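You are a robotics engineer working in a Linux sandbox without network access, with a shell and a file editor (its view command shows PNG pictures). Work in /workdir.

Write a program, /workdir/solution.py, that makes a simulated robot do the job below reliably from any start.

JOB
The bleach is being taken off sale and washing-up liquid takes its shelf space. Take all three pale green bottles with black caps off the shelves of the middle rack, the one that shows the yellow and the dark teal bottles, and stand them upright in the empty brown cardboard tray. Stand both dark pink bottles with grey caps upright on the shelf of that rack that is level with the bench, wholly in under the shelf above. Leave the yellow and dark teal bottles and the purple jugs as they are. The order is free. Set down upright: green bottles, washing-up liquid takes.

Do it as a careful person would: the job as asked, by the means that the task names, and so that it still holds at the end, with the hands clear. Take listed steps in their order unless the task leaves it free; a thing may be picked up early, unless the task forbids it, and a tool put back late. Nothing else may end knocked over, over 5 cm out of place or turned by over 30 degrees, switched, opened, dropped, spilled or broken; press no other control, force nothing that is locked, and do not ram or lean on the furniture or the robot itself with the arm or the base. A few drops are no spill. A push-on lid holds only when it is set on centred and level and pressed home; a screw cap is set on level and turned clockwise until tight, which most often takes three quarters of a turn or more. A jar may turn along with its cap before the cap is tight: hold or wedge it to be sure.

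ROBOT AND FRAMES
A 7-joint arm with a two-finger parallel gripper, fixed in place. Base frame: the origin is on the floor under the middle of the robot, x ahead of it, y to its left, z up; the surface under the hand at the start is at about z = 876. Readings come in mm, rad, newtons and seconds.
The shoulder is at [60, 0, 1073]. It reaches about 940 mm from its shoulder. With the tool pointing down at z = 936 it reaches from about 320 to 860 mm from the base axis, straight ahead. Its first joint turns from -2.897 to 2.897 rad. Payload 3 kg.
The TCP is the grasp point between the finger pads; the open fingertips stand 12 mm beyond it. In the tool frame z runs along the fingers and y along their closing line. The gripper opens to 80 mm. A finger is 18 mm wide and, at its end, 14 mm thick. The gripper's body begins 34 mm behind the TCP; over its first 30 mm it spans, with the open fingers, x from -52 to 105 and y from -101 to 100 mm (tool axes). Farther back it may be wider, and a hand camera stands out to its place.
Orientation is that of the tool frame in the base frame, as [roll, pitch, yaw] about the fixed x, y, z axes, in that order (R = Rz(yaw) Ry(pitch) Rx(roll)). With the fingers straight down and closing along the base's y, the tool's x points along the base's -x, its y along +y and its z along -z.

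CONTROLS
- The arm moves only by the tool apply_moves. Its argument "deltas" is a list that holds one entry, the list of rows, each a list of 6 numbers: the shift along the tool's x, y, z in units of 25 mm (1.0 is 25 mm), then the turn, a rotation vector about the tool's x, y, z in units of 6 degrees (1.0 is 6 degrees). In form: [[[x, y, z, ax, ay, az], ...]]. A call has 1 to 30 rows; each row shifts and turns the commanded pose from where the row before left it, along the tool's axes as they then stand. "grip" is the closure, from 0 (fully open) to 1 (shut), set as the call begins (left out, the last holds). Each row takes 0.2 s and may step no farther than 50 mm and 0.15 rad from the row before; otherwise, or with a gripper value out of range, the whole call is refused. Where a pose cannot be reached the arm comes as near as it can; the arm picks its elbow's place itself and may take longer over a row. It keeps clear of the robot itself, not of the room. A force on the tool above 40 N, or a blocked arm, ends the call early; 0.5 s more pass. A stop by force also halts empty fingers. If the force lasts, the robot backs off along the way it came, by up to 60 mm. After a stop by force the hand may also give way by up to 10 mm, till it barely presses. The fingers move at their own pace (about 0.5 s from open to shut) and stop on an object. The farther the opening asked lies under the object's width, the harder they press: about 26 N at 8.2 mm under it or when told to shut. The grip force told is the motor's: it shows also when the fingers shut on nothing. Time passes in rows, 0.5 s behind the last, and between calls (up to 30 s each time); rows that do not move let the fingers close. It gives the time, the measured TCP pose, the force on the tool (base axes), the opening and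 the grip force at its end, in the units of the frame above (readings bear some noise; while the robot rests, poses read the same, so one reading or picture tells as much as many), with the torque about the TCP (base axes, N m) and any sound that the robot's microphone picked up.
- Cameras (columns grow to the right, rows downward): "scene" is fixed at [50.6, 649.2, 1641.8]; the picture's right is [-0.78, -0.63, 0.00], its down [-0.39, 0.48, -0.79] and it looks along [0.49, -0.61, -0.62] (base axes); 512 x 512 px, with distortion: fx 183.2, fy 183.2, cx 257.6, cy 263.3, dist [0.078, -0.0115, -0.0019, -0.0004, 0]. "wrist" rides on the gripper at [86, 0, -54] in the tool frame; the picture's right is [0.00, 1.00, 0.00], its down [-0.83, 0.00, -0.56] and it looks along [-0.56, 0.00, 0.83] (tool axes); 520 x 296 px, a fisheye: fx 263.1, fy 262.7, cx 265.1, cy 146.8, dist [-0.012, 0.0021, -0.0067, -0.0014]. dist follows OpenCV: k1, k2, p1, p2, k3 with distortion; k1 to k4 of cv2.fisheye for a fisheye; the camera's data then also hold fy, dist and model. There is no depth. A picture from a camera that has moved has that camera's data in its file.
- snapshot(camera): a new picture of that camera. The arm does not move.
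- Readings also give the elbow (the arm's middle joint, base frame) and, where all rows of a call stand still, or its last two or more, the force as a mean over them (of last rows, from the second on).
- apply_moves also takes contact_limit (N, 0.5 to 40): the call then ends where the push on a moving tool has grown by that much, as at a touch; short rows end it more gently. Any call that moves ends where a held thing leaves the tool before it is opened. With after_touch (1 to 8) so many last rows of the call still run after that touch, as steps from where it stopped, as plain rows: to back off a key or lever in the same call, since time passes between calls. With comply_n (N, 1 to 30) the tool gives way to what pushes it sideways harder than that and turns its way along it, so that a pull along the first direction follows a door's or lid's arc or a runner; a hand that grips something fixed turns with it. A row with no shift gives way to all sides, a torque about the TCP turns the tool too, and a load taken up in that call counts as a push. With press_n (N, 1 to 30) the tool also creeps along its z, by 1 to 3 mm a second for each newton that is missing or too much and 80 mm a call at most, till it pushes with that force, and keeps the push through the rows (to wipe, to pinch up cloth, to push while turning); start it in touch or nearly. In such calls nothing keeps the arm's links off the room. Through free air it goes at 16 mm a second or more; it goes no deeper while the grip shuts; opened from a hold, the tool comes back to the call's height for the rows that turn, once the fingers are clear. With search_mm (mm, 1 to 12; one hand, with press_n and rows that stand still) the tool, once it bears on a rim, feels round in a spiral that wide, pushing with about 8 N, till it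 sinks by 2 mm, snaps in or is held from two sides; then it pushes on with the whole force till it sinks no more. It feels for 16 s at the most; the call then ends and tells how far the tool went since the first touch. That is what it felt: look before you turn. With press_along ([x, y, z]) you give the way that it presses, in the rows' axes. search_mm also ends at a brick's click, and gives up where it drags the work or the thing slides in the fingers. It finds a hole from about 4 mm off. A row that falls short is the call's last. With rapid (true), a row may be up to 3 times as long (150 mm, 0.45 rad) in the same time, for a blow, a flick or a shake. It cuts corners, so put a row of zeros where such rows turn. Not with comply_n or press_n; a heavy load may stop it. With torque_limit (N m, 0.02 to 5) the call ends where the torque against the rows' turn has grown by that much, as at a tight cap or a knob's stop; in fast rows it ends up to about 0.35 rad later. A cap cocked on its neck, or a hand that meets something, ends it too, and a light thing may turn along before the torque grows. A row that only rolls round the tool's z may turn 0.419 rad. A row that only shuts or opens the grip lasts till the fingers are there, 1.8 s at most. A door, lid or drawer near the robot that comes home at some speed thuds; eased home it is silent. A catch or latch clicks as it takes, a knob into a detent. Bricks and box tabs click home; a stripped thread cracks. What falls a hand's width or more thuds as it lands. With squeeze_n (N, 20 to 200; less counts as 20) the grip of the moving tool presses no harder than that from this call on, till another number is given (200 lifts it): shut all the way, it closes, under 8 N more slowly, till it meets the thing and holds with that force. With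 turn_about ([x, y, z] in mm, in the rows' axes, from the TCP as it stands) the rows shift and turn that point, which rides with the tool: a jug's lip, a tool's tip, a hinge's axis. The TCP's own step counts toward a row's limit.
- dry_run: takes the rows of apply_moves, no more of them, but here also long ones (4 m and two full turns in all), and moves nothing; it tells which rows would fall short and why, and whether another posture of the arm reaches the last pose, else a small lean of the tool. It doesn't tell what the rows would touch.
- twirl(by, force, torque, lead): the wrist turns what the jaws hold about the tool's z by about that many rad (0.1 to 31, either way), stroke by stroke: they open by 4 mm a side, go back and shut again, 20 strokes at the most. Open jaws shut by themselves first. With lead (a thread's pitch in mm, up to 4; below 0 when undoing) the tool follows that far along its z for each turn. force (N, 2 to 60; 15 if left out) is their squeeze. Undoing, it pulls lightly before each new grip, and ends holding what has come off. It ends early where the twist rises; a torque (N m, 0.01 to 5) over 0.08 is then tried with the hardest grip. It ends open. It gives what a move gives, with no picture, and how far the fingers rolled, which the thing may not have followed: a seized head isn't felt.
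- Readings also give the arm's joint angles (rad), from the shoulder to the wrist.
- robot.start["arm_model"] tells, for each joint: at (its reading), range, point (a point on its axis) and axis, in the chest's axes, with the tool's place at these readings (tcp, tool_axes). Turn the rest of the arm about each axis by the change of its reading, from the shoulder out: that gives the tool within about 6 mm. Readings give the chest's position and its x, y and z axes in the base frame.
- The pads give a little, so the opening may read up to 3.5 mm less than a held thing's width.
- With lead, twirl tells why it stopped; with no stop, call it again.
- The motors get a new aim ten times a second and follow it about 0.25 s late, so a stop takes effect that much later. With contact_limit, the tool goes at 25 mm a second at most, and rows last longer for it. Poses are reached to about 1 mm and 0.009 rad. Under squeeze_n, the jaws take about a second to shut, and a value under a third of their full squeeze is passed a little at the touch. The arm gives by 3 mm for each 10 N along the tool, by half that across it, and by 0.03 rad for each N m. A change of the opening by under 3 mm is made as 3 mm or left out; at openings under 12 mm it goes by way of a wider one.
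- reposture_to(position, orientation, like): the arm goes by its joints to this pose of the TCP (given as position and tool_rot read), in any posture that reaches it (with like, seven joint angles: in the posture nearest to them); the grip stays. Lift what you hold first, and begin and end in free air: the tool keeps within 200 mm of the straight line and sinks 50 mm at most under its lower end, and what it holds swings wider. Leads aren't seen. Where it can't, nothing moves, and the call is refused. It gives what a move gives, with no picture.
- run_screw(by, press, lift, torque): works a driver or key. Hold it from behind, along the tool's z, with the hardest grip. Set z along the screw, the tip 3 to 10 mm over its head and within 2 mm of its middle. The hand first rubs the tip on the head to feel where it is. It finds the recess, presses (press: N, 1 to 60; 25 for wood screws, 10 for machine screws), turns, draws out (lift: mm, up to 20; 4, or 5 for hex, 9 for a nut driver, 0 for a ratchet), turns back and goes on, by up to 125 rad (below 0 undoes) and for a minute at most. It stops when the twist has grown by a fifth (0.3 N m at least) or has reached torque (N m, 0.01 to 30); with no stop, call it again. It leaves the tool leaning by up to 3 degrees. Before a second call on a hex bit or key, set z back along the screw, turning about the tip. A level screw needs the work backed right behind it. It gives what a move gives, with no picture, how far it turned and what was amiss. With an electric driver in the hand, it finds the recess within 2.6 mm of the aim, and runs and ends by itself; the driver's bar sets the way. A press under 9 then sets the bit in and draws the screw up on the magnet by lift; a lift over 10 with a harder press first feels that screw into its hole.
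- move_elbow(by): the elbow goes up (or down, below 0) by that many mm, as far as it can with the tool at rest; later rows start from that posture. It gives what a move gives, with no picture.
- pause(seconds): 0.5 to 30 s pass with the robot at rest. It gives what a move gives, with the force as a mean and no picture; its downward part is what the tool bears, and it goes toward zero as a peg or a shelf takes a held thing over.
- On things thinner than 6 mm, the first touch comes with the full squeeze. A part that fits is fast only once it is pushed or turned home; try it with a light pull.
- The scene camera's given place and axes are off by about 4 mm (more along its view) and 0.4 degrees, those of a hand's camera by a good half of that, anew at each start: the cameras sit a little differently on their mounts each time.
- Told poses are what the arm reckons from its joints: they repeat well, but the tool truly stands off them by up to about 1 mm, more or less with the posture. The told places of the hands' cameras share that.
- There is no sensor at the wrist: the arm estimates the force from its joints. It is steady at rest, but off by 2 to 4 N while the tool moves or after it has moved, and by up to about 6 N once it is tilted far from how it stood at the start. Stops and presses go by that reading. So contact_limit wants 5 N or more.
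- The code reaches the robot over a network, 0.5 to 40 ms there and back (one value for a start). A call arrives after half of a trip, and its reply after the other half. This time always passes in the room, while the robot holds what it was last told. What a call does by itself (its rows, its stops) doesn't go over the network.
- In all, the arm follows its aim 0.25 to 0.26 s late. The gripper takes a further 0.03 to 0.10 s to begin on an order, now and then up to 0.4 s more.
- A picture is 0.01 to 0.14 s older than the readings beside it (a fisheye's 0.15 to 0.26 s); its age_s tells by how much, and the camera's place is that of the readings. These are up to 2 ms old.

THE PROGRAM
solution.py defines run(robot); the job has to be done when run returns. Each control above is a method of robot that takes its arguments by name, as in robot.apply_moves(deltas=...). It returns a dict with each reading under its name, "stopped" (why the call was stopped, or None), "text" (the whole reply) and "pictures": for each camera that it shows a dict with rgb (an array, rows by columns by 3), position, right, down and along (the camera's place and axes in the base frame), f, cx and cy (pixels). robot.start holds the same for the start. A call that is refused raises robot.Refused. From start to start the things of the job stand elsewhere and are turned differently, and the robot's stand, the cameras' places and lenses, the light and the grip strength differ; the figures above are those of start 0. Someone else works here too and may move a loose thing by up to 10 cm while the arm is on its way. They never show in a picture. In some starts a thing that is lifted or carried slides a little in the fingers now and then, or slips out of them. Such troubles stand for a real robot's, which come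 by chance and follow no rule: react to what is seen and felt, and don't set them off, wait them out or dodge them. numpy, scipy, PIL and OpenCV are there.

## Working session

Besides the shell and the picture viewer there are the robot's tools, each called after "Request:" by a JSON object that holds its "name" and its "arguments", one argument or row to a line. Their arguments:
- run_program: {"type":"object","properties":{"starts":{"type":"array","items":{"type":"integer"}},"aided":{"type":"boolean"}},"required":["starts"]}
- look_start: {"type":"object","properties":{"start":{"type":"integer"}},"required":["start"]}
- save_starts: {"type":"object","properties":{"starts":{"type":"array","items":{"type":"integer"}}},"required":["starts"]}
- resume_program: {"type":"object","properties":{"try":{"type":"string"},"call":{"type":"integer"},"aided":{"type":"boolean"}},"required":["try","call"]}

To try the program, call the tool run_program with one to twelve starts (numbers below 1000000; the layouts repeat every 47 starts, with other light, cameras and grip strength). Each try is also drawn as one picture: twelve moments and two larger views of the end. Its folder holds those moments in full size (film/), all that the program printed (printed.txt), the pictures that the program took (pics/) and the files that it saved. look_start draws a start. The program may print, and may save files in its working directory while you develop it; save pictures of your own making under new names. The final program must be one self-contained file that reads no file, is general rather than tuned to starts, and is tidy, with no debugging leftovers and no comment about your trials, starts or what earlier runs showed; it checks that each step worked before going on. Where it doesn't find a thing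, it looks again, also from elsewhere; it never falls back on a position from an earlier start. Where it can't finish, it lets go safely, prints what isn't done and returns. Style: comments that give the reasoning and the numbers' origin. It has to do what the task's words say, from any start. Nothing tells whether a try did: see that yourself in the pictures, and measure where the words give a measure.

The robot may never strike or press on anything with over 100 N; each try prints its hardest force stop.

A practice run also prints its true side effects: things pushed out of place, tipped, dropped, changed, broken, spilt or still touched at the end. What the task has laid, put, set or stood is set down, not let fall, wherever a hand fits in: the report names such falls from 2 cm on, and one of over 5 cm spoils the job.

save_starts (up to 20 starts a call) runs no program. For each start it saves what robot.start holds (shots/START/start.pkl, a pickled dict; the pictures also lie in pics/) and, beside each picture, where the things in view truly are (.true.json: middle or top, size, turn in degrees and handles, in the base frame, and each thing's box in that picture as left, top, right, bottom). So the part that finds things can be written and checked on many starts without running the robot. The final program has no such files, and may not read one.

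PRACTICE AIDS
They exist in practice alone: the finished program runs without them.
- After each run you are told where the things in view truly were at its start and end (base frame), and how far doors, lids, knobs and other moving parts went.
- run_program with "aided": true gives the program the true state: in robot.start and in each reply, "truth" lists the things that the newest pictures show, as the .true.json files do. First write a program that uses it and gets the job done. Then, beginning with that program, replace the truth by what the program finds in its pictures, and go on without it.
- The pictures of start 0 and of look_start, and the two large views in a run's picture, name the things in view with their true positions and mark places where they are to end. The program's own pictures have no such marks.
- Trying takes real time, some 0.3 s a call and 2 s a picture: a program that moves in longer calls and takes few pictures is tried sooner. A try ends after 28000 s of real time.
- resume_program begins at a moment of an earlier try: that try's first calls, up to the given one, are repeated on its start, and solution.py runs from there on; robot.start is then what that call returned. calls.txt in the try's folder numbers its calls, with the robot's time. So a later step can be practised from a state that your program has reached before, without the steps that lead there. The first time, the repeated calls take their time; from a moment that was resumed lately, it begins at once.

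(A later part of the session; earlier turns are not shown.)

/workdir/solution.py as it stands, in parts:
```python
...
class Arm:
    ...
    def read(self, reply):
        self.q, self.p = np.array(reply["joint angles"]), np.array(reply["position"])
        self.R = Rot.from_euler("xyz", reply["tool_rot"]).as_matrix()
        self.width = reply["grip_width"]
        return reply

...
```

```bash
cd /workdir && cat src/c_plan.py src/e_hand.py
```

```text
# ------------------------------------------------------------------ planning
RNG = np.random.default_rng(0)
Q_WEIGHT = np.array([1.0, 1.0, 0.8, 0.8, 0.45, 0.45, 0.3])  # by how far each joint swings the arm
PLAIN = np.array([0, 0, 0.03, 0, 0.01, 0, 0])  # a slight liking for an untwisted upper arm and forearm
SOFT = 11.0  # mm; the cost of nearness falls by a factor e over this


def nearness(space, q, R, P, margin=-np.inf):
    """Cost of each posture for being near things (steeply so within margin) or joint ends: value, slope and
    curvature (Gauss-Newton)."""
    n, d, slope = space.contacts(R, P, 4 * SOFT)
    steep = np.exp(-np.maximum(d, -5) / SOFT)
    r = steep * (1 + np.maximum(-5 - d, 0) / SOFT) - np.exp(-4) + 0.5 * np.maximum(margin - d, 0)
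    dr = -(steep / SOFT + 0.5 * (d < margin))[:, None] * slope
    over = 5 * (q - np.clip(q, Q_MIN + Q_SPARE + 0.17, Q_MAX - Q_SPARE - 0.17))
    cost, g, H = (over ** 2).sum(1), 5 * over, 25.0 * (over != 0)[:, None] * np.eye(7)
    np.add.at(cost, n, r * r)
    np.add.at(g, n, r[:, None] * dr)
    np.add.at(H, n, dr[:, :, None] * dr[:, None])
    return cost, g, H


def stepped(q, step, limit):
    step = step * limit / np.maximum(limit, np.abs(step).max(1, keepdims=True))
    return np.clip(q + step, Q_MIN + Q_SPARE, Q_MAX - Q_SPARE)


def settle(space, q, miss, swing=0.0):
    """A step towards no miss and more room, and the cost and the miss before it. miss(R, P) gives the miss (mm) and
    its slope by the joints; swing is the dislike of swinging the elbow."""
    R, P = frames(q)
    error, slope = miss(R, P)
    cost, g, H = nearness(space, q, R, P)
    if swing:
        way = self_motion(jacobian(R, P))
        H += swing * way[:, :, None] * way[:, None]
    St = slope.transpose(0, 2, 1)
    step = -np.linalg.solve(H + St @ slope + 1.5 * np.eye(7), (g + PLAIN * q)[..., None] + St @ error[..., None])
    return step[..., 0], cost + (PLAIN * q * q).sum(1), norm(error)


def roomiest(space, points, miss, tries, keep):
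    """For each aim, which lies at one of these points, the roomiest few postures for which miss(aim, R, P) vanishes.
    Returns them with their clearance and the number of their aim."""
    aim = np.repeat(np.arange(len(points)), tries)
    q = RNG.uniform(Q_MIN, Q_MAX, (len(aim), 7))
    q[:, 0] = np.arctan2(points[aim, 1], points[aim, 0] - SHOULDER[0]) + RNG.uniform(-1.3, 1.3, len(aim))
    q[:, 1], q[:, 3] = RNG.uniform(-1.0, 1.5, len(aim)), RNG.uniform(0.6, 2.6, len(aim))
    for _ in range(25):
        error, slope = miss(aim, *frames(q))
        q = stepped(q, least_step(slope, -error, 10.0), 0.5)
    q, aim = q[norm(error) < 60], aim[norm(error) < 60]
    # From there each posture slides to where it has the most room. Those that have become alike or stay stuck in
    # something are dropped on the way.
    for turn in range(29):
        if len(q) == 0:
            return q, np.zeros(0), aim
        step, cost, error = settle(space, q, functools.partial(miss, aim))
        if turn < 28:
            q = stepped(q, step, 0.3 if turn < 16 else 0.1 if turn < 24 else 0.01)
        if turn in (3, 9, 28):
            most = {3: tries // 3, 9: max(keep, tries // 6), 28: keep}[turn]
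            chosen = [[] for _ in points]
            for i in np.argsort(cost + 0.2 * error ** 2):
                own = chosen[aim[i]]
                if len(own) < most and (turn < 28 or error[i] < 1.0) and (
                        not own or norm((q[own] - q[i]) * Q_WEIGHT).min() > 0.3):
                    own.append(i)
            chosen = np.array(sum(chosen, []), int)
            q, aim = q[chosen], aim[chosen]
    return q, space.gap(q), aim


def postures_at(space, points, axes, any_yaw=True, tries=60, keep=6):
    """The roomiest postures with the TCP at these points and these tool axes, which may turn about the vertical."""
    points, axes = np.broadcast_arrays(np.reshape(points, (-1, 3, 1)), np.reshape(axes, (-1, 3, 3)))

    def miss(aim, R, P):
        off = R[:, 7] @ axes[aim].transpose(0, 2, 1)
        turn = np.cross(UP, off[..., 2])
        turn[:, 2] = np.arctan2(off[:, 1, 0] - off[:, 0, 1], off[:, 0, 0] + off[:, 1, 1]) * (not any_yaw)
        turn[:, 2] += off[:, 2, 2] < 0  # or a tool that is upside down would pass for level
        slope = jacobian(R, P)
        slope[:, 5] *= not any_yaw
        return np.concatenate([P[:, 7] - points[aim, :, 0], LEVER * turn], 1), slope

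    return roomiest(space, points[..., 0], miss, tries, keep)


STEP = 0.022  # weighted rad between a path's postures: 15 mm or so at the hand


def respace(path, step=STEP):
    along = np.concatenate([[0], np.cumsum(norm(np.diff(path, axis=0) * Q_WEIGHT) + 1e-9)])
    at = np.linspace(0, along[-1], max(4, int(along[-1] / step) + 2))
    return np.stack([np.interp(at, along, column) for column in path.T], 1)


def slide(space, q, targets, twists, margin, steps=12):
    """Branches from the postures q. Each heads for its target or, where it has a twist, shifts and turns the tool
    by it, and slides along whatever is in its way. Returns their postures and how many of each are free."""
    trail, count, alive = [], np.zeros(len(q), int), np.ones(len(q), bool)
    by_tool = norm(twists) > 0
    stiff = np.diag(Q_WEIGHT ** 2)
    for turn in range(steps + 1):
        R, P = frames(q)
        J = jacobian(R, P)
        n, d, slope = space.contacts(R, P, margin + 25)
        if turn:
            alive[n[d < margin]] = False
            alive &= norm((q - last) * Q_WEIGHT) > 0.1 * STEP
            count += alive
            trail.append(q)
        if turn == steps or not alive.any():
            break
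        want = np.where(by_tool[:, None], least_step(J, twists, 20.0), targets - q)
        want *= np.minimum(1, 1.4 * STEP / (norm(want * Q_WEIGHT) + 1e-9))[:, None]
        H, g = np.tile(stiff, (len(q), 1, 1)), want @ stiff
        if space.up is not None:
            lean, tip = np.cross(R[:, 7] @ space.up, UP)[:, :2], J[:, 3:5] / LEVER
            H, g = H + 300 * tip.transpose(0, 2, 1) @ tip, g + 300 * (lean[:, None] @ tip)[:, 0]
        step, held, stuck = want, np.zeros(len(n), bool), np.zeros(q.shape, bool)
        for _ in range(3):
            new = ~held & (d + (slope * step[n]).sum(1) < margin + 2)
            np.add.at(H, n[new], 1e-3 * slope[new, :, None] * slope[new, None])
            np.add.at(g, n[new], 1e-3 * slope[new] * np.minimum(margin + 2.5 - d[new, None], 3))
            held |= new
            stuck |= np.where(step < 0, q + step < Q_MIN + Q_SPARE, q + step > Q_MAX - Q_SPARE)
            step = np.linalg.solve(H + 1e3 * stuck[:, None] * np.eye(7), g[..., None])[..., 0]
        step *= np.minimum(1, 1.5 * STEP / (norm(step * Q_WEIGHT) + 1e-9))[:, None]
        last, q = q, np.clip(q + step, Q_MIN + Q_SPARE - 0.04, Q_MAX - Q_SPARE + 0.04)
    return np.stack(trail, 1), count


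def search(space, starts, goals, margin, rounds):
    """A rough free path from one of the starts to one of the goals: two random trees that grow towards each
    other, a batch of branches at a time."""
    nodes = [starts, goals]
    ways = [[q[None] for q in ends] for ends in nodes]  # the path from its root to each node
    places = [tool_pose(ends)[0] for ends in nodes]

    def nearest(side, q):
        a, b = nodes[side] * Q_WEIGHT, q * Q_WEIGHT
        square = (a * a).sum(1) - 2 * b @ a.T + (b * b).sum(1)[:, None]
        return square.argmin(1), square.min(1)

    for turn in range(rounds):
        side = turn % 2
        own, other = nodes[side], nodes[1 - side]
        # Some branches head for the other tree, some for anywhere ...
        lures = np.unique(np.r_[RNG.integers(len(other), size=30), np.arange(len(other))[-20:]])
        lures = lures[np.argsort(nearest(side, other[lures])[1])]
        lures = np.r_[lures[:3], RNG.choice(lures, 4)]
        anywhere = np.vstack([RNG.uniform(Q_MIN, Q_MAX, (3, 7)), RNG.choice(other, 4) + RNG.normal(0, 0.6, (4, 7))])
        targets = np.vstack([other[lures], anywhere])
        # ... and some shift and turn the hand from the tree's lonely ends, which is what gets out of narrows.
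        picks = RNG.integers(len(own), size=40)
        picks = picks[np.argsort((norm(places[side][picks, None] - places[side]) < 60).sum(1))[:10]]
        twists = np.vstack([np.zeros((len(targets), 6)), RNG.normal(0, 1, (10, 6)) * [70, 70, 25, 10, 10, 35]])
        roots = np.r_[nearest(side, targets)[0], picks]
        trails, count = slide(space, own[roots], np.vstack([targets, own[picks]]), twists, margin)
        for k in np.flatnonzero(count):
            way = np.vstack([ways[side][roots[k]], trails[k, :count[k]]])
            if k < len(lures) and norm((way[-1] - targets[k]) * Q_WEIGHT) < 0.6 * STEP:
                path = np.vstack([way, ways[1 - side][lures[k]][::-1]])
                return path[::-1] if side else path
            ways[side].append(way)
        nodes[side] = np.array([way[-1] for way in ways[side]])
        places[side] = tool_pose(nodes[side])[0]
    return None


def polish(space, path, margin, rounds=36):
    """Shorten the path and move it away from things. Where it is narrow it is also freed of elbow swings, which
    rows cannot command."""
    for turn in range(rounds):
        if turn % 9 == 0:
            path = respace(path)
        n = len(path)
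        R, P = frames(path)
        J = jacobian(R, P)
        _, g, H = nearness(space, path, R, P, margin)
        g, H = 10 * STEP * g, 10 * STEP * H
        if space.up is not None:
            lean, slope = -np.cross(R[:, 7] @ space.up, UP)[:, :2], J[:, 3:5] / LEVER
            g += 3000 * (lean[:, None] @ slope)[:, 0]
            H += 3000 * slope.transpose(0, 2, 1) @ slope
        if turn % 3 == 0:
            narrow = ndimage.maximum_filter1d(np.clip((32 - space.gap(path)) / 14, 0, 1), 7)
        swing = self_motion(J[1:] + J[:-1])
        link = (np.diag(Q_WEIGHT ** 2 + 0.1)
                + (1.5 + 25 * narrow[1:, None, None]) * swing[:, :, None] * swing[:, None]) / STEP
        pull = (link @ np.diff(path, axis=0)[..., None])[..., 0]
        g[1:] += pull
        g[:-1] -= pull
        H[1:] += link
        H[:-1] += link
        H += 0.25 * np.eye(7)
        H[[0, -1]] += 1e9 * np.eye(7)
        band = np.zeros((27, 7 * n))
        for i in range(7):
            for j in range(7):
                band[13 + i - j, j::7] = H[:, i, j]
                band[6 + i - j, 7 + j::7] = band[20 + i - j, j:-7:7] = -link[:, i, j]
        step = -solve_banded((13, 13), band, g.ravel()).reshape(n, 7)
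        limit = 0.08 if turn < rounds - 6 else 0.015
        step *= min(0.8, limit / (norm(step * Q_WEIGHT).max() + 1e-9))
        path = path + step
    return path


def least_gap(space, path):
    """The clearance along a path; below zero if it runs into a joint's end."""
    spare = np.minimum(path - Q_MIN, Q_MAX - path)
    if (spare < np.minimum(Q_SPARE - 0.05, spare[[0, -1]].min(0) - 0.01)).any():
        return -99.0
    return space.gap(respace(path, STEP / 3)).min()


def way_out(space, q):
    """A short path from posture q to where it has some room, for when something has turned out to be very near."""
    path = [q]
    while len(path) < 12 and space.gap(path[-1])[0] < 3:
        _, g, H = nearness(space, path[-1][None], *frames(path[-1]), 6)
        step = -np.linalg.solve(H[0] + 100 * np.diag(Q_WEIGHT ** 2), g[0])
        path.append(space.level(path[-1][None] + step * min(1, 0.3 * STEP / norm(step * Q_WEIGHT + 1e-9)))[0][0])


def find_path(space, starts, goals, rounds=150, wanted=8.0):
    """A smooth path with the wanted clearance if there is one, else with half of it; else None. Its ends may have
    less, but it gets no closer than they are."""
    starts, goals = np.atleast_2d(starts), np.atleast_2d(goals)
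    if len(starts) == 0 or len(goals) == 0:
        return None
    if len(starts) == len(goals) == 1 and norm((starts - goals) * Q_WEIGHT) < STEP:
        return np.vstack([starts, goals])
    tight = min(space.gap(starts).max(), space.gap(goals).max()) - 1
    if tight < -3:
        return None
    for margin in (wanted, wanted / 2):
        margin = min(margin, tight)
        rough = search(space, starts[space.gap(starts) > margin], goals[space.gap(goals) > margin], margin, rounds)
        if rough is not None:
            path = polish(space, rough, margin)
            if least_gap(space, path) > margin - 1.5:
                return path
    return None


# A push is made with a corner of one open finger's tip, which is 18 by 14 mm across.
TIP_MIDDLE, TIP_HALF = np.array([0, 47.0, 3.0]), np.array([9.0, 7.0, 9.0])
PUSH_HEIGHT = 50.0  # one and a half radii: low enough for a bottle to slide and not tip
# How far the bottle has gone at each posture of a stroke. It drifts off the finger, so a stroke cannot be long.
STAGES = np.array([-15, -5, 5, 15, 25, 35, 45, 55, 65, 75.0])


def push_strokes(solids, foot, way):
    """Strokes that push a bottle from foot along way, with the hand turned however it has the most room: their postures
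    (stroke, stage) and their least clearance up to each stage."""
    def stage(k):
        # The bottle counts as thinner, most where the finger is meant to touch it.
        at, point = foot + max(STAGES[k], 0) * way, foot + PUSH_HEIGHT * UP + (STAGES[k] - 35) * way
        parts = [solid(at, 0, r, r, r, at[2] + low, at[2] + high)
                 for low, high, r in ((0, 85, 20), (85, 165, 31), (165, 216, 20))]

        def miss(finger, R, P):
            own = TIP_MIDDLE * np.where(finger[:, None], [1, -1, 1], 1) + TIP_HALF * np.tanh(way @ R[:, 7] / 0.15)
            corner, J = R[:, 7] @ own[..., None], jacobian(R, P)
            return P[:, 7] + corner[..., 0] - point, J[:, :3] + np.cross(J[:, 3:], corner, axis=1) / LEVER

        return Space(solids + parts, 80), np.array([point, point]), miss

    q, gap, finger = roomiest(*stage(4), 120, 4)
    q, finger = q[gap > 3], finger[gap > 3]
    strokes, gaps = np.repeat(q[:, None], len(STAGES), 1), np.zeros((len(q), len(STAGES)))
    for k in (4, 3, 2, 1, 0, 5, 6, 7, 8, 9) * (len(q) > 0):  # from the middle out, each from its neighbour
        (space, _, miss), q = stage(k), strokes[:, k + np.sign(4 - k)]
        for limit in (0.04, 0.04, 0.02, 0.01, 0.005, 0):
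            step, _, error = settle(space, q, functools.partial(miss, finger), 100)
            q = stepped(q, step, limit + 1e-9)
        strokes[:, k], gaps[:, k] = q, np.where(error < 1.5, space.gap(q), -99)
    return strokes, np.minimum.accumulate(gaps, 1)
# ------------------------------------------------------------------ driving the arm
EMPTY = 20.0  # fingers that shut below this hold nothing: the caps read 29 mm or so, the necks little less
SLIDE = 15.0  # a bottle can slide this far down in the fingers before its cap leaves the pads


class Trouble(Exception):
    """A step did not go as planned."""


class Strayed(Trouble):
    """The arm or its load has left the path without touching anything; a new path will do."""


class Stopped(Trouble):
    """The arm or its load has met something."""


class Slipped(Trouble):
    """The load has left the fingers."""


class Arm:
    def __init__(self, robot):
        self.robot = robot
        self.holding, self.firm = None, 0.0  # what it holds, as a load for Space, and the opening at a firm hold
        self.read(robot.start)

    def read(self, reply):
        self.q, self.p = np.array(reply["joint angles"]), np.array(reply["position"])
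        self.R = Rot.from_euler("xyz", reply["tool_rot"]).as_matrix()
        self.width = reply["grip_width"]
        return reply

    def rows(self, points, axes, **options):
        """One call through these tool poses. Counting from the measured pose makes up for the arm's sag."""
        p, R = np.vstack([self.p, points]), np.concatenate([self.R[None], axes])
        back = R[:-1].transpose(0, 2, 1)
        shift = (back @ np.diff(p, axis=0)[..., None])[..., 0] / 25
        turn = Rot.from_matrix(back @ R[1:]).as_rotvec() / np.radians(6)
        return self.read(self.robot.apply_moves(deltas=[np.hstack([shift, turn]).tolist()], **options))

    def shift(self, by, step, **options):
        n = int(np.clip(np.ceil(norm(by) / step), 1, 30))
        return self.rows(self.p + np.arange(1, n + 1)[:, None] / n * by, np.repeat(self.R[None], n, 0), **options)

    def grip(self, opening):
        self.read(self.robot.apply_moves(deltas=[[[0.0] * 6] * 2], grip=float(1 - opening / 80)))

    def rest(self):
        self.check(self.read(self.robot.pause(seconds=0.5)))

    def check(self, reply):
        if self.holding and self.width < EMPTY:
            raise Slipped("a bottle slipped out of the fingers")
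        if reply["stopped"]:
            raise Stopped(f"the arm was stopped ({reply['stopped']})")

    def check_hold(self):
        """With less of the cap between them the pads give more: 1.6 mm when only its rim is left, against 0.4 of
        noise. From then on the bottle counts as longer."""
        if self.holding and self.width < self.firm - 0.8:
            up, drums = self.holding
            self.holding, self.firm = (up, drums + [(centre - SLIDE * up, r, h) for centre, r, h in drums]), self.width
            raise Strayed("a bottle slid in the fingers")

    def swing_elbow(self, q):
        """To posture q, which has the tool where it is, in small steps so that the tool stays in place."""
        start = self.q
        p, R = tool_pose(q)
        for f in np.linspace(0, 1, int(np.abs(q - start).max() / 0.3) + 2)[1:]:
            like = solve_ik(p, R, start + f * (q - start), spare=0.02)[0][0]
            try:
                self.check(self.read(self.robot.reposture_to(
                    position=p.tolist(), orientation=Rot.from_matrix(R).as_euler("xyz").tolist(), like=like.tolist())))
            except self.robot.Refused as why:
                raise Strayed(f"the elbow could not be swung ({why})")

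    def foresee(self, space, path, least):
        """How many postures of the path rows alone will follow with this clearance, the elbow going its own way."""
        q, own = self.q, []
        for planned, p, R in zip(path, *tool_pose(path)):
            q, miss = solve_ik(p, R, q, 6, spare=0.0)
            spare, planned_spare = (np.minimum(each - Q_MIN, Q_MAX - each) for each in (q[0], planned))
            near_end = (spare < np.minimum(planned_spare - 0.04, 0.1)).any()
            if miss[0] > 1.0 or np.abs(q[0] - planned).max() > 0.6 or near_end:
                break
            own.append(q[0])
        return int(np.cumprod(space.gap(np.reshape(own, (-1, 7))) > least[:len(own)]).sum())

    def follow(self, space, path, **options):
        """Drive along a path: by rows as far as they keep to it, then the elbow is put right where there is room."""
        path = respace(path, STEP / 2)
        room = space.gap(path)
        at, swung = 0, False
        while at < len(path) - 1:
            end = at + self.foresee(space, path[at + 1:], np.minimum(room[at + 1:] - 2.5, 18))
            if end == at and swung:  # a swing leaves the elbow a few mm off; the links' balls allow for that
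                end = at + self.foresee(space, path[at + 1:at + 9], np.minimum(room[at + 1:] - 7, 2))
                if end == at:
                    raise Strayed("the arm cannot keep to its path")
            elif end < len(path) - 1:
                roomy = at + np.flatnonzero(room[at:end + 1] >= min(room[at:end + 1].max(), 20))
                if not swung and (end == at or (roomy[0] == at and np.abs(self.q - path[at]).max() > 0.08)):
                    self.swing_elbow(path[at])
                    swung = True
                    continue
                end = roomy[-1] if roomy[-1] > at else end
            at, swung = at + self.glide(path[at:end + 1], room[at:end + 1], **options), False

    def glide(self, path, room, **options):
        """One call along as much of the path as fits in it; returns how many postures that was. The arm lags
        0.25 s and cuts corners, so rows are short where it is narrow. With a bottle they are shorter still: should
        it slip, the hand must come to rest before it knocks it over."""
        p, R = tool_pose(path)
        room = ndimage.minimum_filter1d(room, 7)[1:]
        pace = np.maximum(0.35 * room, 4) if self.holding else np.maximum(0.9 * room, 7)
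        turn = Rot.from_matrix(R[:-1].transpose(0, 2, 1) @ R[1:]).magnitude()
        rows = np.cumsum(np.max([norm(np.diff(p, axis=0)), 330 * turn, 220 * np.abs(np.diff(path, axis=0)).max(1)], 0)
                         / pace + 1e-6)
        count = max(1, int((rows < 27).sum()))
        n = int(np.ceil(rows[count - 1])) + 2
        ramp = np.minimum(1, np.minimum(np.arange(n) + 1, n - np.arange(n)) / 3)  # the bottle must not swing
        at = np.interp(np.cumsum(ramp) / ramp.sum() * rows[count - 1], np.r_[0, rows], np.arange(len(path)))
        p, R = tool_pose(np.stack([np.interp(at, np.arange(len(path)), column) for column in path.T], 1))
        self.check(self.rows(p, R, **options))
        self.check_hold()
        if norm(self.p - p[-1]) > 6:
            raise Strayed("the arm fell short of its path")
        return count
```

```bash
cd /workdir && cat dev/off.py dev/spy.py dev/ev.sh dev/build.py dev/t54.py
```

```text
# a Job on a saved or true scene, for planning only
from truthworld import *
import pickle,time
np.set_printoptions(suppress=True,precision=1,linewidth=200)
class A:
    holding=None
    def follow(s,space,path,**k): s.q=path[-1]
def job_of(sc,q):
    j=Job.__new__(Job); j.scene=sc; j.missed=np.zeros((0,7)); j.arm=A(); j.arm.q=np.array(q); return j
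def saved(run):
    xy,yaw,cards,clutter,things,q=pickle.load(open(f'/tmp/scene_{run}.pkl','rb'))
    sc=Scene(np.array([0,2000,2000.])); sc.rack=Plan2D(xy,yaw); sc.cards=cards; sc.clutter=clutter; sc.things=[Thing(*t) for t in things]
    return job_of(sc,q)
def true(s):
    d,rack,goods,green,pink,tray,cards,clutter=truth(s)
    sc=Scene(np.array(d['pictures']['scene']['position'])); sc.rack=rack; sc.things=goods+green+pink+[Thing('tray',tray.xy,876.,tray.yaw)]; sc.cards=cards; sc.clutter=clutter
    return job_of(sc,d['joint angles'])
def play(j,most=12):
    sc=j.scene; out=[]; q0=j.arm.q
    for _ in range(most):
        t0=time.process_time(); m=j.choose()
        if not m: break
        if m.func.__name__=='push':
            th,approach,st,way=m.args; p,R=tool_pose(st); d=way[:2]*STAGES[len(st)-1]
            out.append(f"PUSH {sc.rack.to_own(th.xy).round().astype(int)}>{sc.rack.to_own(th.xy+d).round().astype(int)} yaw{np.degrees(np.arctan2(R[0,1,2],R[0,0,2])-sc.rack.yaw):.0f} n{len(approach)} g{least_gap(Space(sc.solids(th),80),st):.0f} {time.process_time()-t0:.0f}s;")
            th.xy=th.xy+d; j.arm.q=q0; continue
        th,approach,spot,carry=m.args
        R=tool_pose(carry[0])[1]
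        out.append(f"{th.kind[0]}{sc.rack.to_own(th.xy).round().astype(int)}{'U'*int(th.z>1000)}>{sc.rack.to_own(spot).round().astype(int)} p{-np.degrees(np.arcsin(R[2,2])):.0f} n{len(carry)} g{least_gap(j.loaded(th,th.as_load(R)),carry):.0f} {time.process_time()-t0:.0f}s;")
        th.xy,th.z=spot[:2].copy(),876.; th.moves+=1; j.arm.q=moved_tool(carry[-1:],-HOVER*UP)[0][0]
    return out,[(t.kind,sc.rack.to_own(t.xy).round().tolist()) for t in sc.pending()]
if __name__=='__main__':
    for a in sys.argv[1:]:
        out,left=play(true(int(a)) if a.isdigit() else saved(a))
        print(a,*out,'LEFT' if left else '',left or '',flush=True)
# development only: log what happens
import pickle,builtins,os,time
_TR=_LOG and open('trace.txt','a')
np.set_printoptions(suppress=True,linewidth=200)
_S={'t':0,'n':0,'truth':{},'job':None}
def log(*a): builtins.print('%6.1f'%_S['t'],*[np.round(x,1) if isinstance(x,(np.ndarray,float,np.floating)) else x for x in a],file=_LOG,flush=True)
def print(*a): log('PRINT',*a); _LOG and builtins.print(*a)
NAMES={'bleach bottle':'green','washing-up liquid bottle':'pink','tray':'tray'}
def own(p):
    r=_S['job'].scene.rack if _S['job'] else None
    return r.to_own(p).round() if r else np.round(p)
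def wrap(cls,name,before=None,after=None):
    f=getattr(cls,name)
    def g(*a,**k):
        if before: before(*a,**k)
        t=time.process_time()
        try: out=f(*a,**k)
        except Trouble as e:
            if not getattr(e,'said',0): e.said=1; log('RAISED',name,type(e).__name__,e,'at',own(_S['job'].arm.p),_S['job'].arm.p[2],'F',_S['job'].arm.force)
            raise
        _S['dt']=time.process_time()-t
        if after: after(out,*a,**k)
        return out
    setattr(cls,name,g)
def _read(out,self,r):
    _S['t']=r.get('clock',0); self.force=np.array(r['wrist_force'])
    if r.get('stopped') and 'by as much as was asked' not in r['stopped']: log('stopped',r['stopped'],'F',self.force,'z',self.p[2])
    if 'sound' in r.get('text','') or r.get('sound'): log('SOUND',r.get('sound'),r.get('text','')[-200:])
    if self.holding and abs(self.width-_S.get('w',0))>.8: log('   width',self.width,'F',self.force,'at',own(self.p),self.p[2])
    _S['w']=self.width
    _LOG and builtins.print(_S['t'],*self.q,*self.p,*self.force,self.width,int(bool(self.holding)),*r['chest position'][:2],file=_TR,flush=True)
    if norm(np.array(r['chest position'][:2]))>2: log('   SWAY',r['chest position'],self.q.round(2).tolist())
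    for t in r.get('truth',[]):
        if t['name'] in ('bleach bottle','washing-up liquid bottle') and self.width<40 and norm(np.array(t['centre'])-self.p+100*UP)<70:
            rel=np.array(t['centre'])-self.p
            if _S.get('rel') is None: _S['rel']=rel
            if abs(rel-_S['rel'])[2]>2.5 or t['tilt']>_S.get('tilt',0)+3: log('   SLID',(rel-_S['rel']).round(),'tilt',t['tilt'],'w',self.width,'at',own(self.p),self.p[2]); _S['rel']=rel
            _S['tilt']=t['tilt']
    if self.width>40: _S['rel']=None
wrap(Arm,'read',after=_read)
def _dev(out,self,reply,camera):
    _S['n']+=1; _S['last']=reply.get('truth',[])
    for t in _S['last']:
        if t['name'] in NAMES: _S['truth'][(NAMES[t['name']],*np.round((t.get('centre') or t['top'])))]=t
    sc=self.scene
    if _LOG: pickle.dump(dict(tag=_S.get('tag','look'),pictures={camera:reply['pictures'][camera]},truth=reply.get('truth',[]),q=self.arm.q,w=self.arm.width,t=_S['t'],load=self.arm.holding,
        mount=self.mounts[camera].copy(),colours=self.colours.get(camera),rack=sc.rack and (sc.rack.xy,sc.rack.yaw),cards=sc.cards,things=[(x.kind,x.xy,x.z,x.yaw) for x in sc.things]),open('v%03d.pkl'%_S['n'],'wb'))
wrap(Eyes,'develop',after=_dev)
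def err(x):
    T=[(norm(np.array(k[1:3])-x.xy),k) for k in _S['truth'] if k[0]==x.kind and abs(k[3]-x.z-50)<100]
    return 'err %.1f'%min(T)[0] if T else ''
def _stock(out,self,kinds):
    sc=self.scene
    log('stock',len(self.pictures),'pics up to',_S['n'],'cpu',_S['dt'],'robot',own(np.zeros(2)),'yaw',np.degrees(sc.rack.yaw),'goods',len(sc.things)-len(sc.of_kind(*WANTED)),'cards',[tuple(int(y) for y in c) for c in sc.cards],'clutter',[(*own(np.array(c[:2])).tolist(),int(c[7]-876)) for c in sc.clutter[:-2]],'MISSING' if sc.missing() else '',sc.missing() or '')
    if len(kinds)>3: log('    ',*[f'{x.kind} {own(x.xy)}{"U" if x.z>1000 else ""} {err(x)};' for x in sc.of_kind(*WANTED)])
wrap(Eyes,'take_stock',after=_stock)
wrap(Job,'__init__',after=lambda o,self,r:_S.update(job=self))
wrap(Job,'survey',before=lambda s:_S.update(tag='look',truth={}))
def _choose(m,self):
    if m and m.func.__name__=='push': m=m.args; log('PUSH',own(m[0].xy),'to',own(m[0].xy+m[3][:2]*STAGES[len(m[2])-1]),'gap',least_gap(Space(self.scene.solids(m[0]),80),m[2]),'up',tool_pose(m[2][4])[1][2].round(2).tolist(),'yaw',np.degrees(np.arctan2(*tool_pose(m[2][0])[1][1::-1,2])-self.scene.rack.yaw),'len',len(m[1]),'cpu',_S['dt'])
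    elif m: m=m.args; log('MOVE',m[0].kind,own(m[0].xy),m[0].z,'->',own(m[2]),'up',tool_pose(m[3][0])[1][2].round(2).tolist(),'len',len(m[1]),len(m[3]),'cpu',_S['dt'])
    else: log('no move; pending',[(t.kind,own(t.xy).tolist()) for t in self.scene.pending()],'cpu',_S['dt'])
wrap(Job,'choose',after=_choose)
def _chk(o,self,cam,things=None,held=None):
    if not o: log('DOUBT',cam,_S['n'],'held' if held else '','tcp',own(self.arm.p),self.arm.p[2],'about',own(self.doubts[-1][1]),'now',[(t.kind,own(t.xy).tolist(),err(t)) for t in self.scene.things if norm(t.xy-_S['xy'][t])>.1])
wrap(Eyes,'check',before=lambda s,cam,things=None,held=None:_S.update(tag='tray' if held else 'put' if things else 'check',xy={t:t.xy.copy() for t in s.scene.things}),after=_chk)
wrap(Job,'way_to',after=lambda o,s,t,sp:log('way_to',len(sp),o and own(o[0]),'cpu',_S['dt']))
wrap(Job,'lower',after=lambda o,s,t,z:log('   put',t.kind,own(s.arm.p),'tcp above nominal',s.arm.p[2]-z-GRIP_HEIGHT[t.kind],'' if s.eyes.sure else 'UNSURE'))
wrap(Job,'take',after=lambda o,s,t:_S.get('last') and (_S.update(tag='hang'),s.eyes.snap('wrist')))
for _n in('follow','rest'): wrap(Arm,_n)
for _n in('reach','take','carry','travel','push'): wrap(Job,_n)
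#!/bin/bash
# only the events
for r in "$@"; do echo "== $r $(grep -c MOVE $r/log.txt) moves, $(tail -1 $r/log.txt | cut -c1-150)"; grep -E 'SHAKE|PUSH|RAISED|DOUBT|SLID|way_to|SOUND|width|stopped|UNSURE|nominal (-?[2-9]|-?1[0-9])|pending \[\(' $r/log.txt | cut -c1-200; grep MISSING $r/log.txt | grep -v 'stock [48] pics' | sed -e 's/cards .* clutter/clutter/' | cut -c1-200; done
import glob,sys
def build(out='/workdir/sol.py',spy=False):
    fs=sorted(glob.glob('/workdir/src/*.py'))
    if spy: fs+=['/workdir/dev/spy.py']
    open(out,'w').write('\n\n'.join(open(f).read() for f in fs))
if __name__=='__main__':
    build(sys.argv[1] if len(sys.argv)>1 else '/workdir/sol.py', 'spy' in sys.argv)
from off import *
for s in tab.starts():
    try: j=true(s)
    except Exception as e: print(s,'ERR',e); continue
    sc=j.scene; r=sc.rack
    G=sorted(sc.of_kind('green'),key=lambda t:(t.z,r.to_own(t.xy)[1]))
    print(s,'sh',r.to_own(SHOULDER).round(),*[f"{r.to_own(t.xy).round()}{'U'*int(t.z>1000)} {norm(t.grip_point()-SHOULDER):.0f};" for t in G])
```

```bash
cd /workdir/dev && export OMP_NUM_THREADS=1 && python3 build.py /workdir/sol.py && python3 t54.py 2>&1 | tail -50
```

```text
Traceback (most recent call last):
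  File "/workdir/dev/t54.py", line 2, in <module>
    for s in tab.starts():
             ~~~~~~~~~~^^
  File "/workdir/tab.py", line 12, in starts
    return [s for s in sorted(int(x) for x in os.listdir('shots')) if os.path.exists(f'/workdir/shots/{s}/start.pkl')]
                                              ~~~~~~~~~~^^^^^^^^^
FileNotFoundError: [Errno 2] No such file or directory: 'shots'
```

```bash
cd /workdir && cat src/d3_eyes.py; ls runs | tail -5; ls runs/034 | head
```

```text
# In one picture: the pixels that a thing must cover to be judged, and how much better (as a share of them) and how
# far away (mm) another place can seem through shade, gloss and the camera's own error.
# They are for a bottle in either camera, and for the tray and the other goods in the scene camera.
NOISE = {"wrist": (2000, 0.22, 12), "scene": (100, 0.35, 25), "tray": (500, 0.1, 12), "goods": (250, 0.35, 25)}


class Eyes:
    """Takes the pictures and keeps the scene true to them."""

    def __init__(self, robot, arm, scene):
        self.robot, self.arm, self.scene = robot, arm, scene
        self.mounts = {"wrist": np.zeros((2, 3)), "scene": np.zeros((2, 3))}  # each camera's shift and turn
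        self.colours = {}  # each camera's cast and usual brightness
        self.pictures = [self.develop(robot.start, "wrist")]
        self.doubts, self.sure = [], False  # sure: nothing has cast doubt on the last survey

    def develop(self, reply, camera):
        space = Space([], self.arm.width, self.arm.holding if camera == "scene" else None)
        centres, radii = space.centres(*frames(self.arm.q))[0], space.ball[:, 0] + norm(space.ball[:, 1:])
        in_view = (camera == "scene") | (space.link < 4) | (space.link == 7) & (space.local[:, 2] > -30)
        picture = Picture(reply["pictures"][camera], zip(centres[in_view], radii[in_view]))
        picture.remount(*self.mounts[camera])
        if camera in self.colours:
            picture.classify(*self.colours[camera])
        return picture

    def snap(self, camera):
        if camera == "wrist":
            self.arm.rest()  # its picture is up to 0.26 s older than the place that is told with it
        return self.develop(self.robot.snapshot(camera=camera), camera)

    def look(self):
        self.pictures.append(self.snap("wrist"))

    def remount(self, shift, turn):
        self.mounts["wrist"] += [shift, turn]
        for picture in self.pictures:
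            picture.remount(shift, turn)

    def balance(self, camera, pictures):
        """Most of the room is grey, so the median tint is the camera's cast."""
        self.colours[camera] = (np.median([np.median(p.tint[::4, ::4], (0, 1)) for p in pictures], 0),
                                np.median([np.median(p.light) for p in pictures]))
        for picture in pictures:
            picture.classify(*self.colours[camera])

    def find_rack(self):
        self.remount(mount_error(self.pictures) - self.mounts["wrist"][0], np.zeros(3))
        self.scene.rack = fit_rack(self.pictures)
        return self.scene.rack is not None

    def take_stock(self, kinds):
        """Find all things of these kinds afresh in the pictures that are kept."""
        scene, pictures = self.scene, self.pictures
        scene.rack, turn = refine_rack(pictures, scene.rack)
        self.remount(np.zeros(3), turn)
        self.balance("wrist", pictures)
        scene.cards = find_cards(scene, pictures)
        find_things(scene, pictures, kinds)
        scene.clutter = find_clutter(scene, pictures)

    def align_on_tray(self):
        """Make the scene camera, whose told place is 10 mm or so off, agree with the wrist camera about the tray."""
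        picture = self.snap("scene")
        self.balance("scene", [picture])
        for tray in self.scene.of_kind("tray"):
            pose, pixels, _ = Evidence(self.scene, [picture], "tray", tray).fit(tray.pose, tray.z)
            if pixels > 500 and norm(pose[:2] - tray.xy) < 25:
                self.mounts["scene"][0] += picture.axes[:, :2] @ (tray.xy - pose[:2])

    def look_for(self, evidence, thing):
        """Give the thing the place within 120 mm of its old one that fits well, if there is one."""
        poses = thing.pose + (np.indices((13, 13, 1)).reshape(3, -1).T - [6, 6, 0]) * 20
        pose, _, share = evidence.fit(poses[evidence.score(poses, thing.z, 13.0).argmax()], thing.z)
        if share > 0.6:
            if thing.kind != "tray":  # one picture can err, so the old place is kept out of till the next survey
                self.scene.clutter += thing.solids()
            thing.xy, thing.yaw = pose[:2], pose[2]

    def watched(self, camera):
        """The bottles that are still to go. The scene camera also has a clear view of the tray and of the front row
        of goods, which the arm passes closely."""
        scene = self.scene
        return scene.pending() + [thing for thing in scene.things if camera == "scene"
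                                  and thing.kind not in GRIP_HEIGHT and scene.rack.to_own(thing.xy)[0] < 150]

    def check(self, camera, things=None, held=None):
        """Whether a fresh picture agrees about these things, or about all that the camera watches. What it shows
        elsewhere is given that place, as well as one picture tells it. A doubt that a survey has dispelled is not
        raised again."""
        picture, agreed = self.snap(camera), True
        for thing in things or self.watched(camera):
            if thing is held or any(camera == by and norm(thing.xy - xy) < 8 for by, xy in self.doubts):
                continue
            least, gain, way = NOISE[camera] if thing.kind in GRIP_HEIGHT else NOISE.get(thing.kind, NOISE["goods"])
            evidence = Evidence(self.scene, [picture], thing.kind, thing, held)
            if np.sum(evidence.weigh(thing.pose[None], thing.z, 8.0)) < least:
                continue
            pose, _, share = evidence.fit(thing.pose, thing.z)
            pro, con = evidence.weigh(np.array([thing.pose, pose]), thing.z, 2.5)
            if share < 0.3 or (np.diff(pro - con)[0] > gain * (pro + con)[0]
                               and norm((pose - thing.pose) * [1, 1, 100 * (thing.kind == "tray")]) > way):
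                self.doubts.append((camera, thing.xy))
                self.look_for(evidence, thing)
                agreed = self.sure = False
        return agreed
034_start41
034_start43
034_start44
034_start45
034_start46ls: cannot access 'runs/034': No such file or directory
```

```bash
cd /workdir && export OMP_NUM_THREADS=1 && python3 dev/t54.py 2>&1 | tail -50
```

```text
0 sh [-607. -215.] [ 239. -437.] 875; [ 225. -144.] 835; [105. -90.]U 814;
1 sh [-575.   93.] [ 171. -471.] 935; [265.  13.] 844; [ 66. -23.]U 751;
2 sh [-625. -356.] [ 240. -472.] 873; [243. -71.] 913; [  86. -136.]U 833;
3 sh [-626.  -57.] [  78. -335.] 756; [157. -37.] 783; [113. -69.]U 829;
4 sh [-525. -172.] [ 267. -228.] 795; [320. -14.] 860; [166.  34.]U 813;
5 sh [-625. -157.] [ 145. -443.] 822; [221.  71.] 876; [124. -62.]U 843;
6 sh [-607.  -15.] [ 201. -220.] 834; [222. -12.] 829; [ 168. -203.]U 881;
7 sh [-658.  -64.] [ 179. -350.] 885; [ 82. -40.] 740; [  42. -162.]U 800;
8 sh [-557. -165.] [ 209. -487.] 831; [ 253. -106.] 812; [ 61. -43.]U 733;
9 sh [-607.  -15.] [ 130. -320.] 798; [85. 76.] 698; [158.  11.]U 852;
10 sh [-557. -265.] [ 255. -210.] 814; [111.  10.] 722; [ 178. -220.]U 826;
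11 sh [-558. -264.] [ 217. -350.] 780; [205. -43.] 794; [ 38. -89.]U 726;
12 sh [-508. -215.] [ 225. -254.] 734; [278. -60.] 801; [152.  70.]U 811;
13 sh [-576.   93.] [ 133. -443.] 888; [305.  67.] 881; [ 131. -190.]U 849;
14 sh [-625.  -57.] [  80. -333.] 757; [127. -45.] 752; [59. -4.]U 782;
15 sh [-626.  -57.] [ 232. -164.] 864; [203.   8.] 831; [  55. -170.]U 785;
16 sh [-525. -272.] [ 318. -456.] 863; [199.  27.] 784; [ 127. -106.]U 771;
17 sh [-658.  -15.] [ 180. -179.] 854; [182. 183.] 863; [ 111. -221.]U 880;
18 sh [-625.  -57.] [  58. -427.] 777; [195.  15.] 823; [129. -83.]U 843;
19 sh [-625. -107.] [ 189. -180.] 817; [178. -21.] 807; [ 116. -225.]U 839;
20 sh [-575. -207.] [ 128. -431.] 738; [ 277. -133.] 855; [ 70. -30.]U 767;
21 sh [-508. -415.] [ 198. -341.] 710; [213.  66.] 867; [252. -22.]U 934;
23 sh [-508. -215.] [ 319. -310.] 832; [190. 138.] 782; [112. -56.]U 742;
24 sh [-525. -272.] [ 146. -385.] 680; [306. -50.] 861; [131. -21.]U 797;
25 sh [-625. -107.] [ 135. -330.] 792; [143. -11.] 774; [158. -33.]U 871;
26 sh [-625. -107.] [  96. -320.] 751; [ 53. -25.] 683; [ 164. -163.]U 875;
27 sh [-675.  -57.] [ 303. -412.] 1040; [148.  23.] 827; [170. -27.]U 925;
28 sh [-625.  -57.] [ 328. -427.] 1023; [235.  88.] 872; [ 117. -186.]U 841;
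29 sh [-657.   36.] [  57. -456.] 867; [126.  81.] 784; [113. -85.]U 865;
30 sh [-525. -172.] [ 238. -469.] 819; [ 190. -214.] 716; [ 173. -136.]U 794;
31 sh [-525. -172.] [ 143. -434.] 718; [239.  48.] 795; [ 42. -64.]U 688;
32 sh [-508. -215.] [ 134. -432.] 678; [123.  46.] 683; [195. -28.]U 818;
33 sh [-626.  -57.] [ 214. -417.] 913; [279.  30.] 909; [ 126. -109.]U 842;
34 sh [-525. -172.] [ 233. -364.] 782; [171. -42.] 708; [ 134. -132.]U 759;
35 sh [-508. -214.] [ 250. -365.] 773; [230. -77.] 751; [180. -90.]U 793;
36 sh [-576. -222.] [ 298. -279.] 876; [ 202. -161.] 780; [183.  -8.]U 872;
37 sh [-525. -272.] [ 135. -493.] 696; [ 257. -103.] 800; [ 66. -49.]U 735;
38 sh [-608. -214.] [ 242. -209.] 850; [227.  93.] 890; [ 133. -160.]U 832;
39 sh [-608.  -14.] [  93. -407.] 804; [88. 44.] 698; [  81. -225.]U 812;
40 sh [-675. -107.] [ 332. -337.] 1034; [181.  85.] 877; [ 168. -358.]U 957;
41 sh [-575. -207.] [ 263. -330.] 847; [203. -16.] 801; [ 64. -25.]U 763;
43 sh [-575. -207.] [ 172. -448.] 784; [297. -85.] 880; [ 174. -195.]U 838;
44 sh [-568. -454.] [ 226. -361.] 799; [65. 31.] 797; [ 129. -210.]U 828;
45 sh [-626.  -57.] [ 225. -184.] 860; [230. -74.] 856; [142. -76.]U 854;
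46 sh [-625.   -7.] [ 178. -200.] 825; [173.  54.] 801; [  33. -203.]U 783;
```

```bash
cd /workdir && export OMP_NUM_THREADS=1 && (timeout 560 python3 dev/off.py 36 19 6 10 15 0 1 3 4 5 7 8 > /tmp/offA.txt 2>&1 &) ; timeout 560 python3 dev/off.py 38 45 2 20 21 33 43 44 9 11 12 > /tmp/offB.txt 2>&1; sleep 5; cat /tmp/offA.txt /tmp/offB.txt
```

```text
36 PUSH [ 202 -161]>[ 202 -106] yaw85 n157 g11 22s; g[ 298 -279]>[-188  -38] p10 n213 g7 23s; g[ 202 -106]>[-254  145] p10 n108 g10 4s; g[183  -8]U>[-276  -70] p10 n86 g14 2s; p[-168  434]>[85 50] p22 n53 g15 3s; p[-207 -497]>[  85 -300] p4 n53 g15 4s;  
19 PUSH [ 189 -180]>[ 189 -105] yaw52 n155 g12 23s; g[178 -21]>[-124  162] p10 n145 g11 14s; g[ 116 -225]U>[-313  115] p16 n109 g14 30s; p[-172 -368]>[  85 -300] p4 n36 g15 37s; g[ 189 -105]>[-102   70] p16 n211 g8 38s; p[-139  291]>[85 50] p22 n102 g7 7s;  
6 PUSH [ 201 -220]>[ 266 -182] yaw57 n164 g17 21s; g[222 -12]>[-136   58] p4 n85 g14 10s; g[ 266 -182]>[-173  148] p10 n153 g9 12s; g[ 168 -203]U>[-224   22] p16 n98 g14 7s; p[-164  412]>[85 75] p4 n38 g15 3s; p[-317 -452]>[  85 -300] p4 n45 g15 3s;  
10 g[111  10]>[-101   46] p22 n58 g14 3s; g[ 255 -210]>[-83 139] p10 n142 g10 13s; g[ 178 -220]U>[-178  157] p10 n67 g14 3s; p[-114  353]>[85 50] p22 n153 g10 11s; p[-164 -430]>[  85 -400] p4 n68 g15 3s;  
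15 PUSH [ 232 -164]>[ 250 -146] yaw54 n156 g11 21s; g[203   8]>[-229 -326] p16 n67 g13 8s; g[ 250 -146]>[-212 -132] p10 n120 g8 8s; g[  55 -170]U>[-306 -124] p29 n74 g14 2s; p[ -96 -516]>[85 50] p22 n63 g15 4s; p[-264  323]>[  85 -300] p4 n57 g14 3s;  
0 PUSH [ 225 -144]>[ 264 -105] yaw70 n133 g12 21s; g[ 264 -105]>[-160   -2] p10 n85 g12 3s; g[ 239 -437]>[-257   -5] p4 n174 g14 11s; g[105 -90]U>[-156  -96] p22 n58 g14 2s; p[-181  351]>[85 50] p22 n50 g12 2s; p[-358 -524]>[  85 -300] p4 n70 g15 3s;  
1 g[ 171 -471]>[-240  -82] p4 n212 g11 10s; g[265  13]>[-149  114] p10 n109 g7 4s; g[ 66 -23]U>[-146  -80] p29 n52 g14 2s; p[-182 -399]>[  85 -300] p4 n31 g15 3s; p[-334  317]>[85 75] p22 n107 g8 5s;  
38 PUSH [ 242 -209]>[ 261 -137] yaw29 n144 g19 19s; g[227  93]>[-239   55] p4 n98 g14 5s; g[ 261 -137]>[-225  -41] p10 n239 g12 18s; g[ 133 -160]U>[-212 -138] p16 n79 g14 2s; p[ -51 -481]>[  85 -300] p4 n32 g15 4s; p[-182  202]>[85 50] p22 n64 g15 4s;  
45 PUSH [ 225 -184]>[ 242 -154] yaw39 n148 g14 23s; g[230 -74]>[-172  -54] p4 n81 g5 28s; g[142 -76]U>[-188   39] p10 n107 g14 20s; g[ 242 -154]>[-268  -71] p10 n237 g7 7s; p[-344  274]>[85  0] p22 n72 g15 3s; p[-264 -238]>[  85 -300] p4 n59 g15 4s;  
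2 g[ 240 -472]>[-206   50] p4 n137 g4 21s; g[  86 -136]U>[-111   29] p22 n58 g7 3s; g[243 -71]>[-225  -42] p16 n118 g10 8s; p[-69 261]>[85  0] p22 n42 g15 3s; p[-124 -389]>[  85 -300] p4 n36 g14 6s;  
20 g[ 277 -133]>[-204   23] p10 n312 g4 20s; g[ 128 -431]>[-289  -82] p10 n188 g14 16s; g[ 70 -30]U>[-298   15] p29 n71 g14 1s; p[-141  260]>[  85 -300] p4 n60 g13 3s; p[-304 -584]>[85 50] p22 n158 g10 6s;  
21 g[213  66]>[-155   82] p10 n55 g13 2s; g[ 198 -341]>[-249  -88] p16 n193 g13 7s; g[252 -22]U>[-237  128] p4 n88 g14 2s; p[-280  453]>[85  0] p22 n121 g15 5s; p[-105 -357]>[  85 -425] p4 n325 g15 9s;  
33 g[ 214 -417]>[-239 -122] p4 n133 g14 11s; g[279  30]>[-333 -122] p4 n212 g10 12s; g[ 126 -109]U>[-333   72] p16 n65 g14 1s; p[-164  489]>[85 50] p4 n42 g13 3s; p[-162 -559]>[  85 -300] p4 n42 g15 4s;  
43 g[297 -85]>[-151  215] p10 n175 g11 15s; g[ 172 -448]>[-229  104] p4 n185 g14 10s; g[ 174 -195]U>[-136  119] p10 n129 g14 4s; p[-58 378]>[85 50] p22 n62 g11 3s; p[-298 -325]>[  85 -300] p4 n73 g15 3s;  
44 g[ 226 -361]>[-241  -33] p10 n104 g14 4s; g[65 31]>[-274   58] p22 n40 g14 2s; g[ 129 -210]U>[-362   26] p4 n86 g14 2s; p[-219  303]>[85  0] p22 n25 g15 2s; p[-115 -391]>[  85 -425] p4 n27 g15 3s;  
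9 g[ 130 -320]>[-228   35] p4 n61 g14 2s; g[85 76]>[-133   18] p29 n80 g13 3s; g[158  11]U>[-149  -74] p10 n102 g14 3s; p[-252 -637]>[  85 -300] p4 n43 g15 3s; p[-86 438]>[85 25] p22 n82 g15 4s;  
11 g[205 -43]>[-99  36] p4 n48 g12 3s; g[ 217 -350]>[-230    4] p4 n125 g13 3s; g[ 38 -89]U>[-127  168] p37 n40 g14 1s; p[-364  343]>[  85 -300] p4 n167 g13 9s; p[-187 -202]>[85 50] p22 n112 g14 3s;  
12 g[278 -60]>[-72  22] p10 n95 g14 6s; g[ 225 -254]>[-153  -32] p4 n234 g8 34s; g[152  70]U>[-286   -8] p4 n97 g10 6s; p[-308  328]>[  85 -300] p4 n96 g12 5s; p[-288 -456]>[85 50] p22 n96 g15 3s;  
```

```bash
cd /workdir && tail -n +8 /tmp/offA.txt; pgrep -fa off.py; cp -r src src_bak8; python3 dev/build.py solution.py spy && python3 -c "import ast;ast.parse(open('solution.py').read())" && awk 'length>120' src/*.py | wc -l
```

```text
3 g[157 -37]>[-171  148] p10 n137 g14 12s; g[  78 -335]>[-117   68] p10 n42 g10 3s; g[113 -69]U>[-63 -12] p22 n66 g14 2s; p[-354 -551]>[85 50] p22 n81 g7 4s; p[-288  289]>[  85 -300] p4 n80 g13 4s;  
4 g[320 -14]>[-191  -77] p4 n242 g14 17s; g[ 267 -228]>[-87  10] p10 n94 g13 4s; g[166  34]U>[-281   23] p10 n111 g14 4s; p[-301  314]>[85  0] p4 n55 g15 3s; p[-113 -417]>[  85 -300] p4 n30 g15 4s;  
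5 g[221  71]>[-272  131] p10 n169 g8 16s; g[ 145 -443]>[-178  126] p10 n193 g14 10s; g[124 -62]U>[-188  -68] p16 n62 g14 2s; p[-64 287]>[85 50] p22 n43 g12 3s; p[-327 -265]>[  85 -300] p4 n54 g15 3s;  
7 g[ 179 -350]>[-264   -3] p10 n140 g14 9s; g[ 82 -40]>[-163  -94] p16 n92 g14 9s; g[  42 -162]U>[-70   3] p37 n63 g14 1s; p[-211  128]>[85  0] p4 n41 g15 3s; p[-339 -360]>[  85 -300] p4 n51 g15 3s;  
8 g[ 209 -487]>[-217   80] p10 n135 g7 7s; g[ 253 -106]>[-170  165] p10 n66 g5 4s; g[ 61 -43]U>[-182  -51] p29 n56 g14 1s; p[-305  453]>[  85 -300] p4 n132 g10 4s; p[-332 -582]>[85  0] p22 n101 g15 5s;  
0
```

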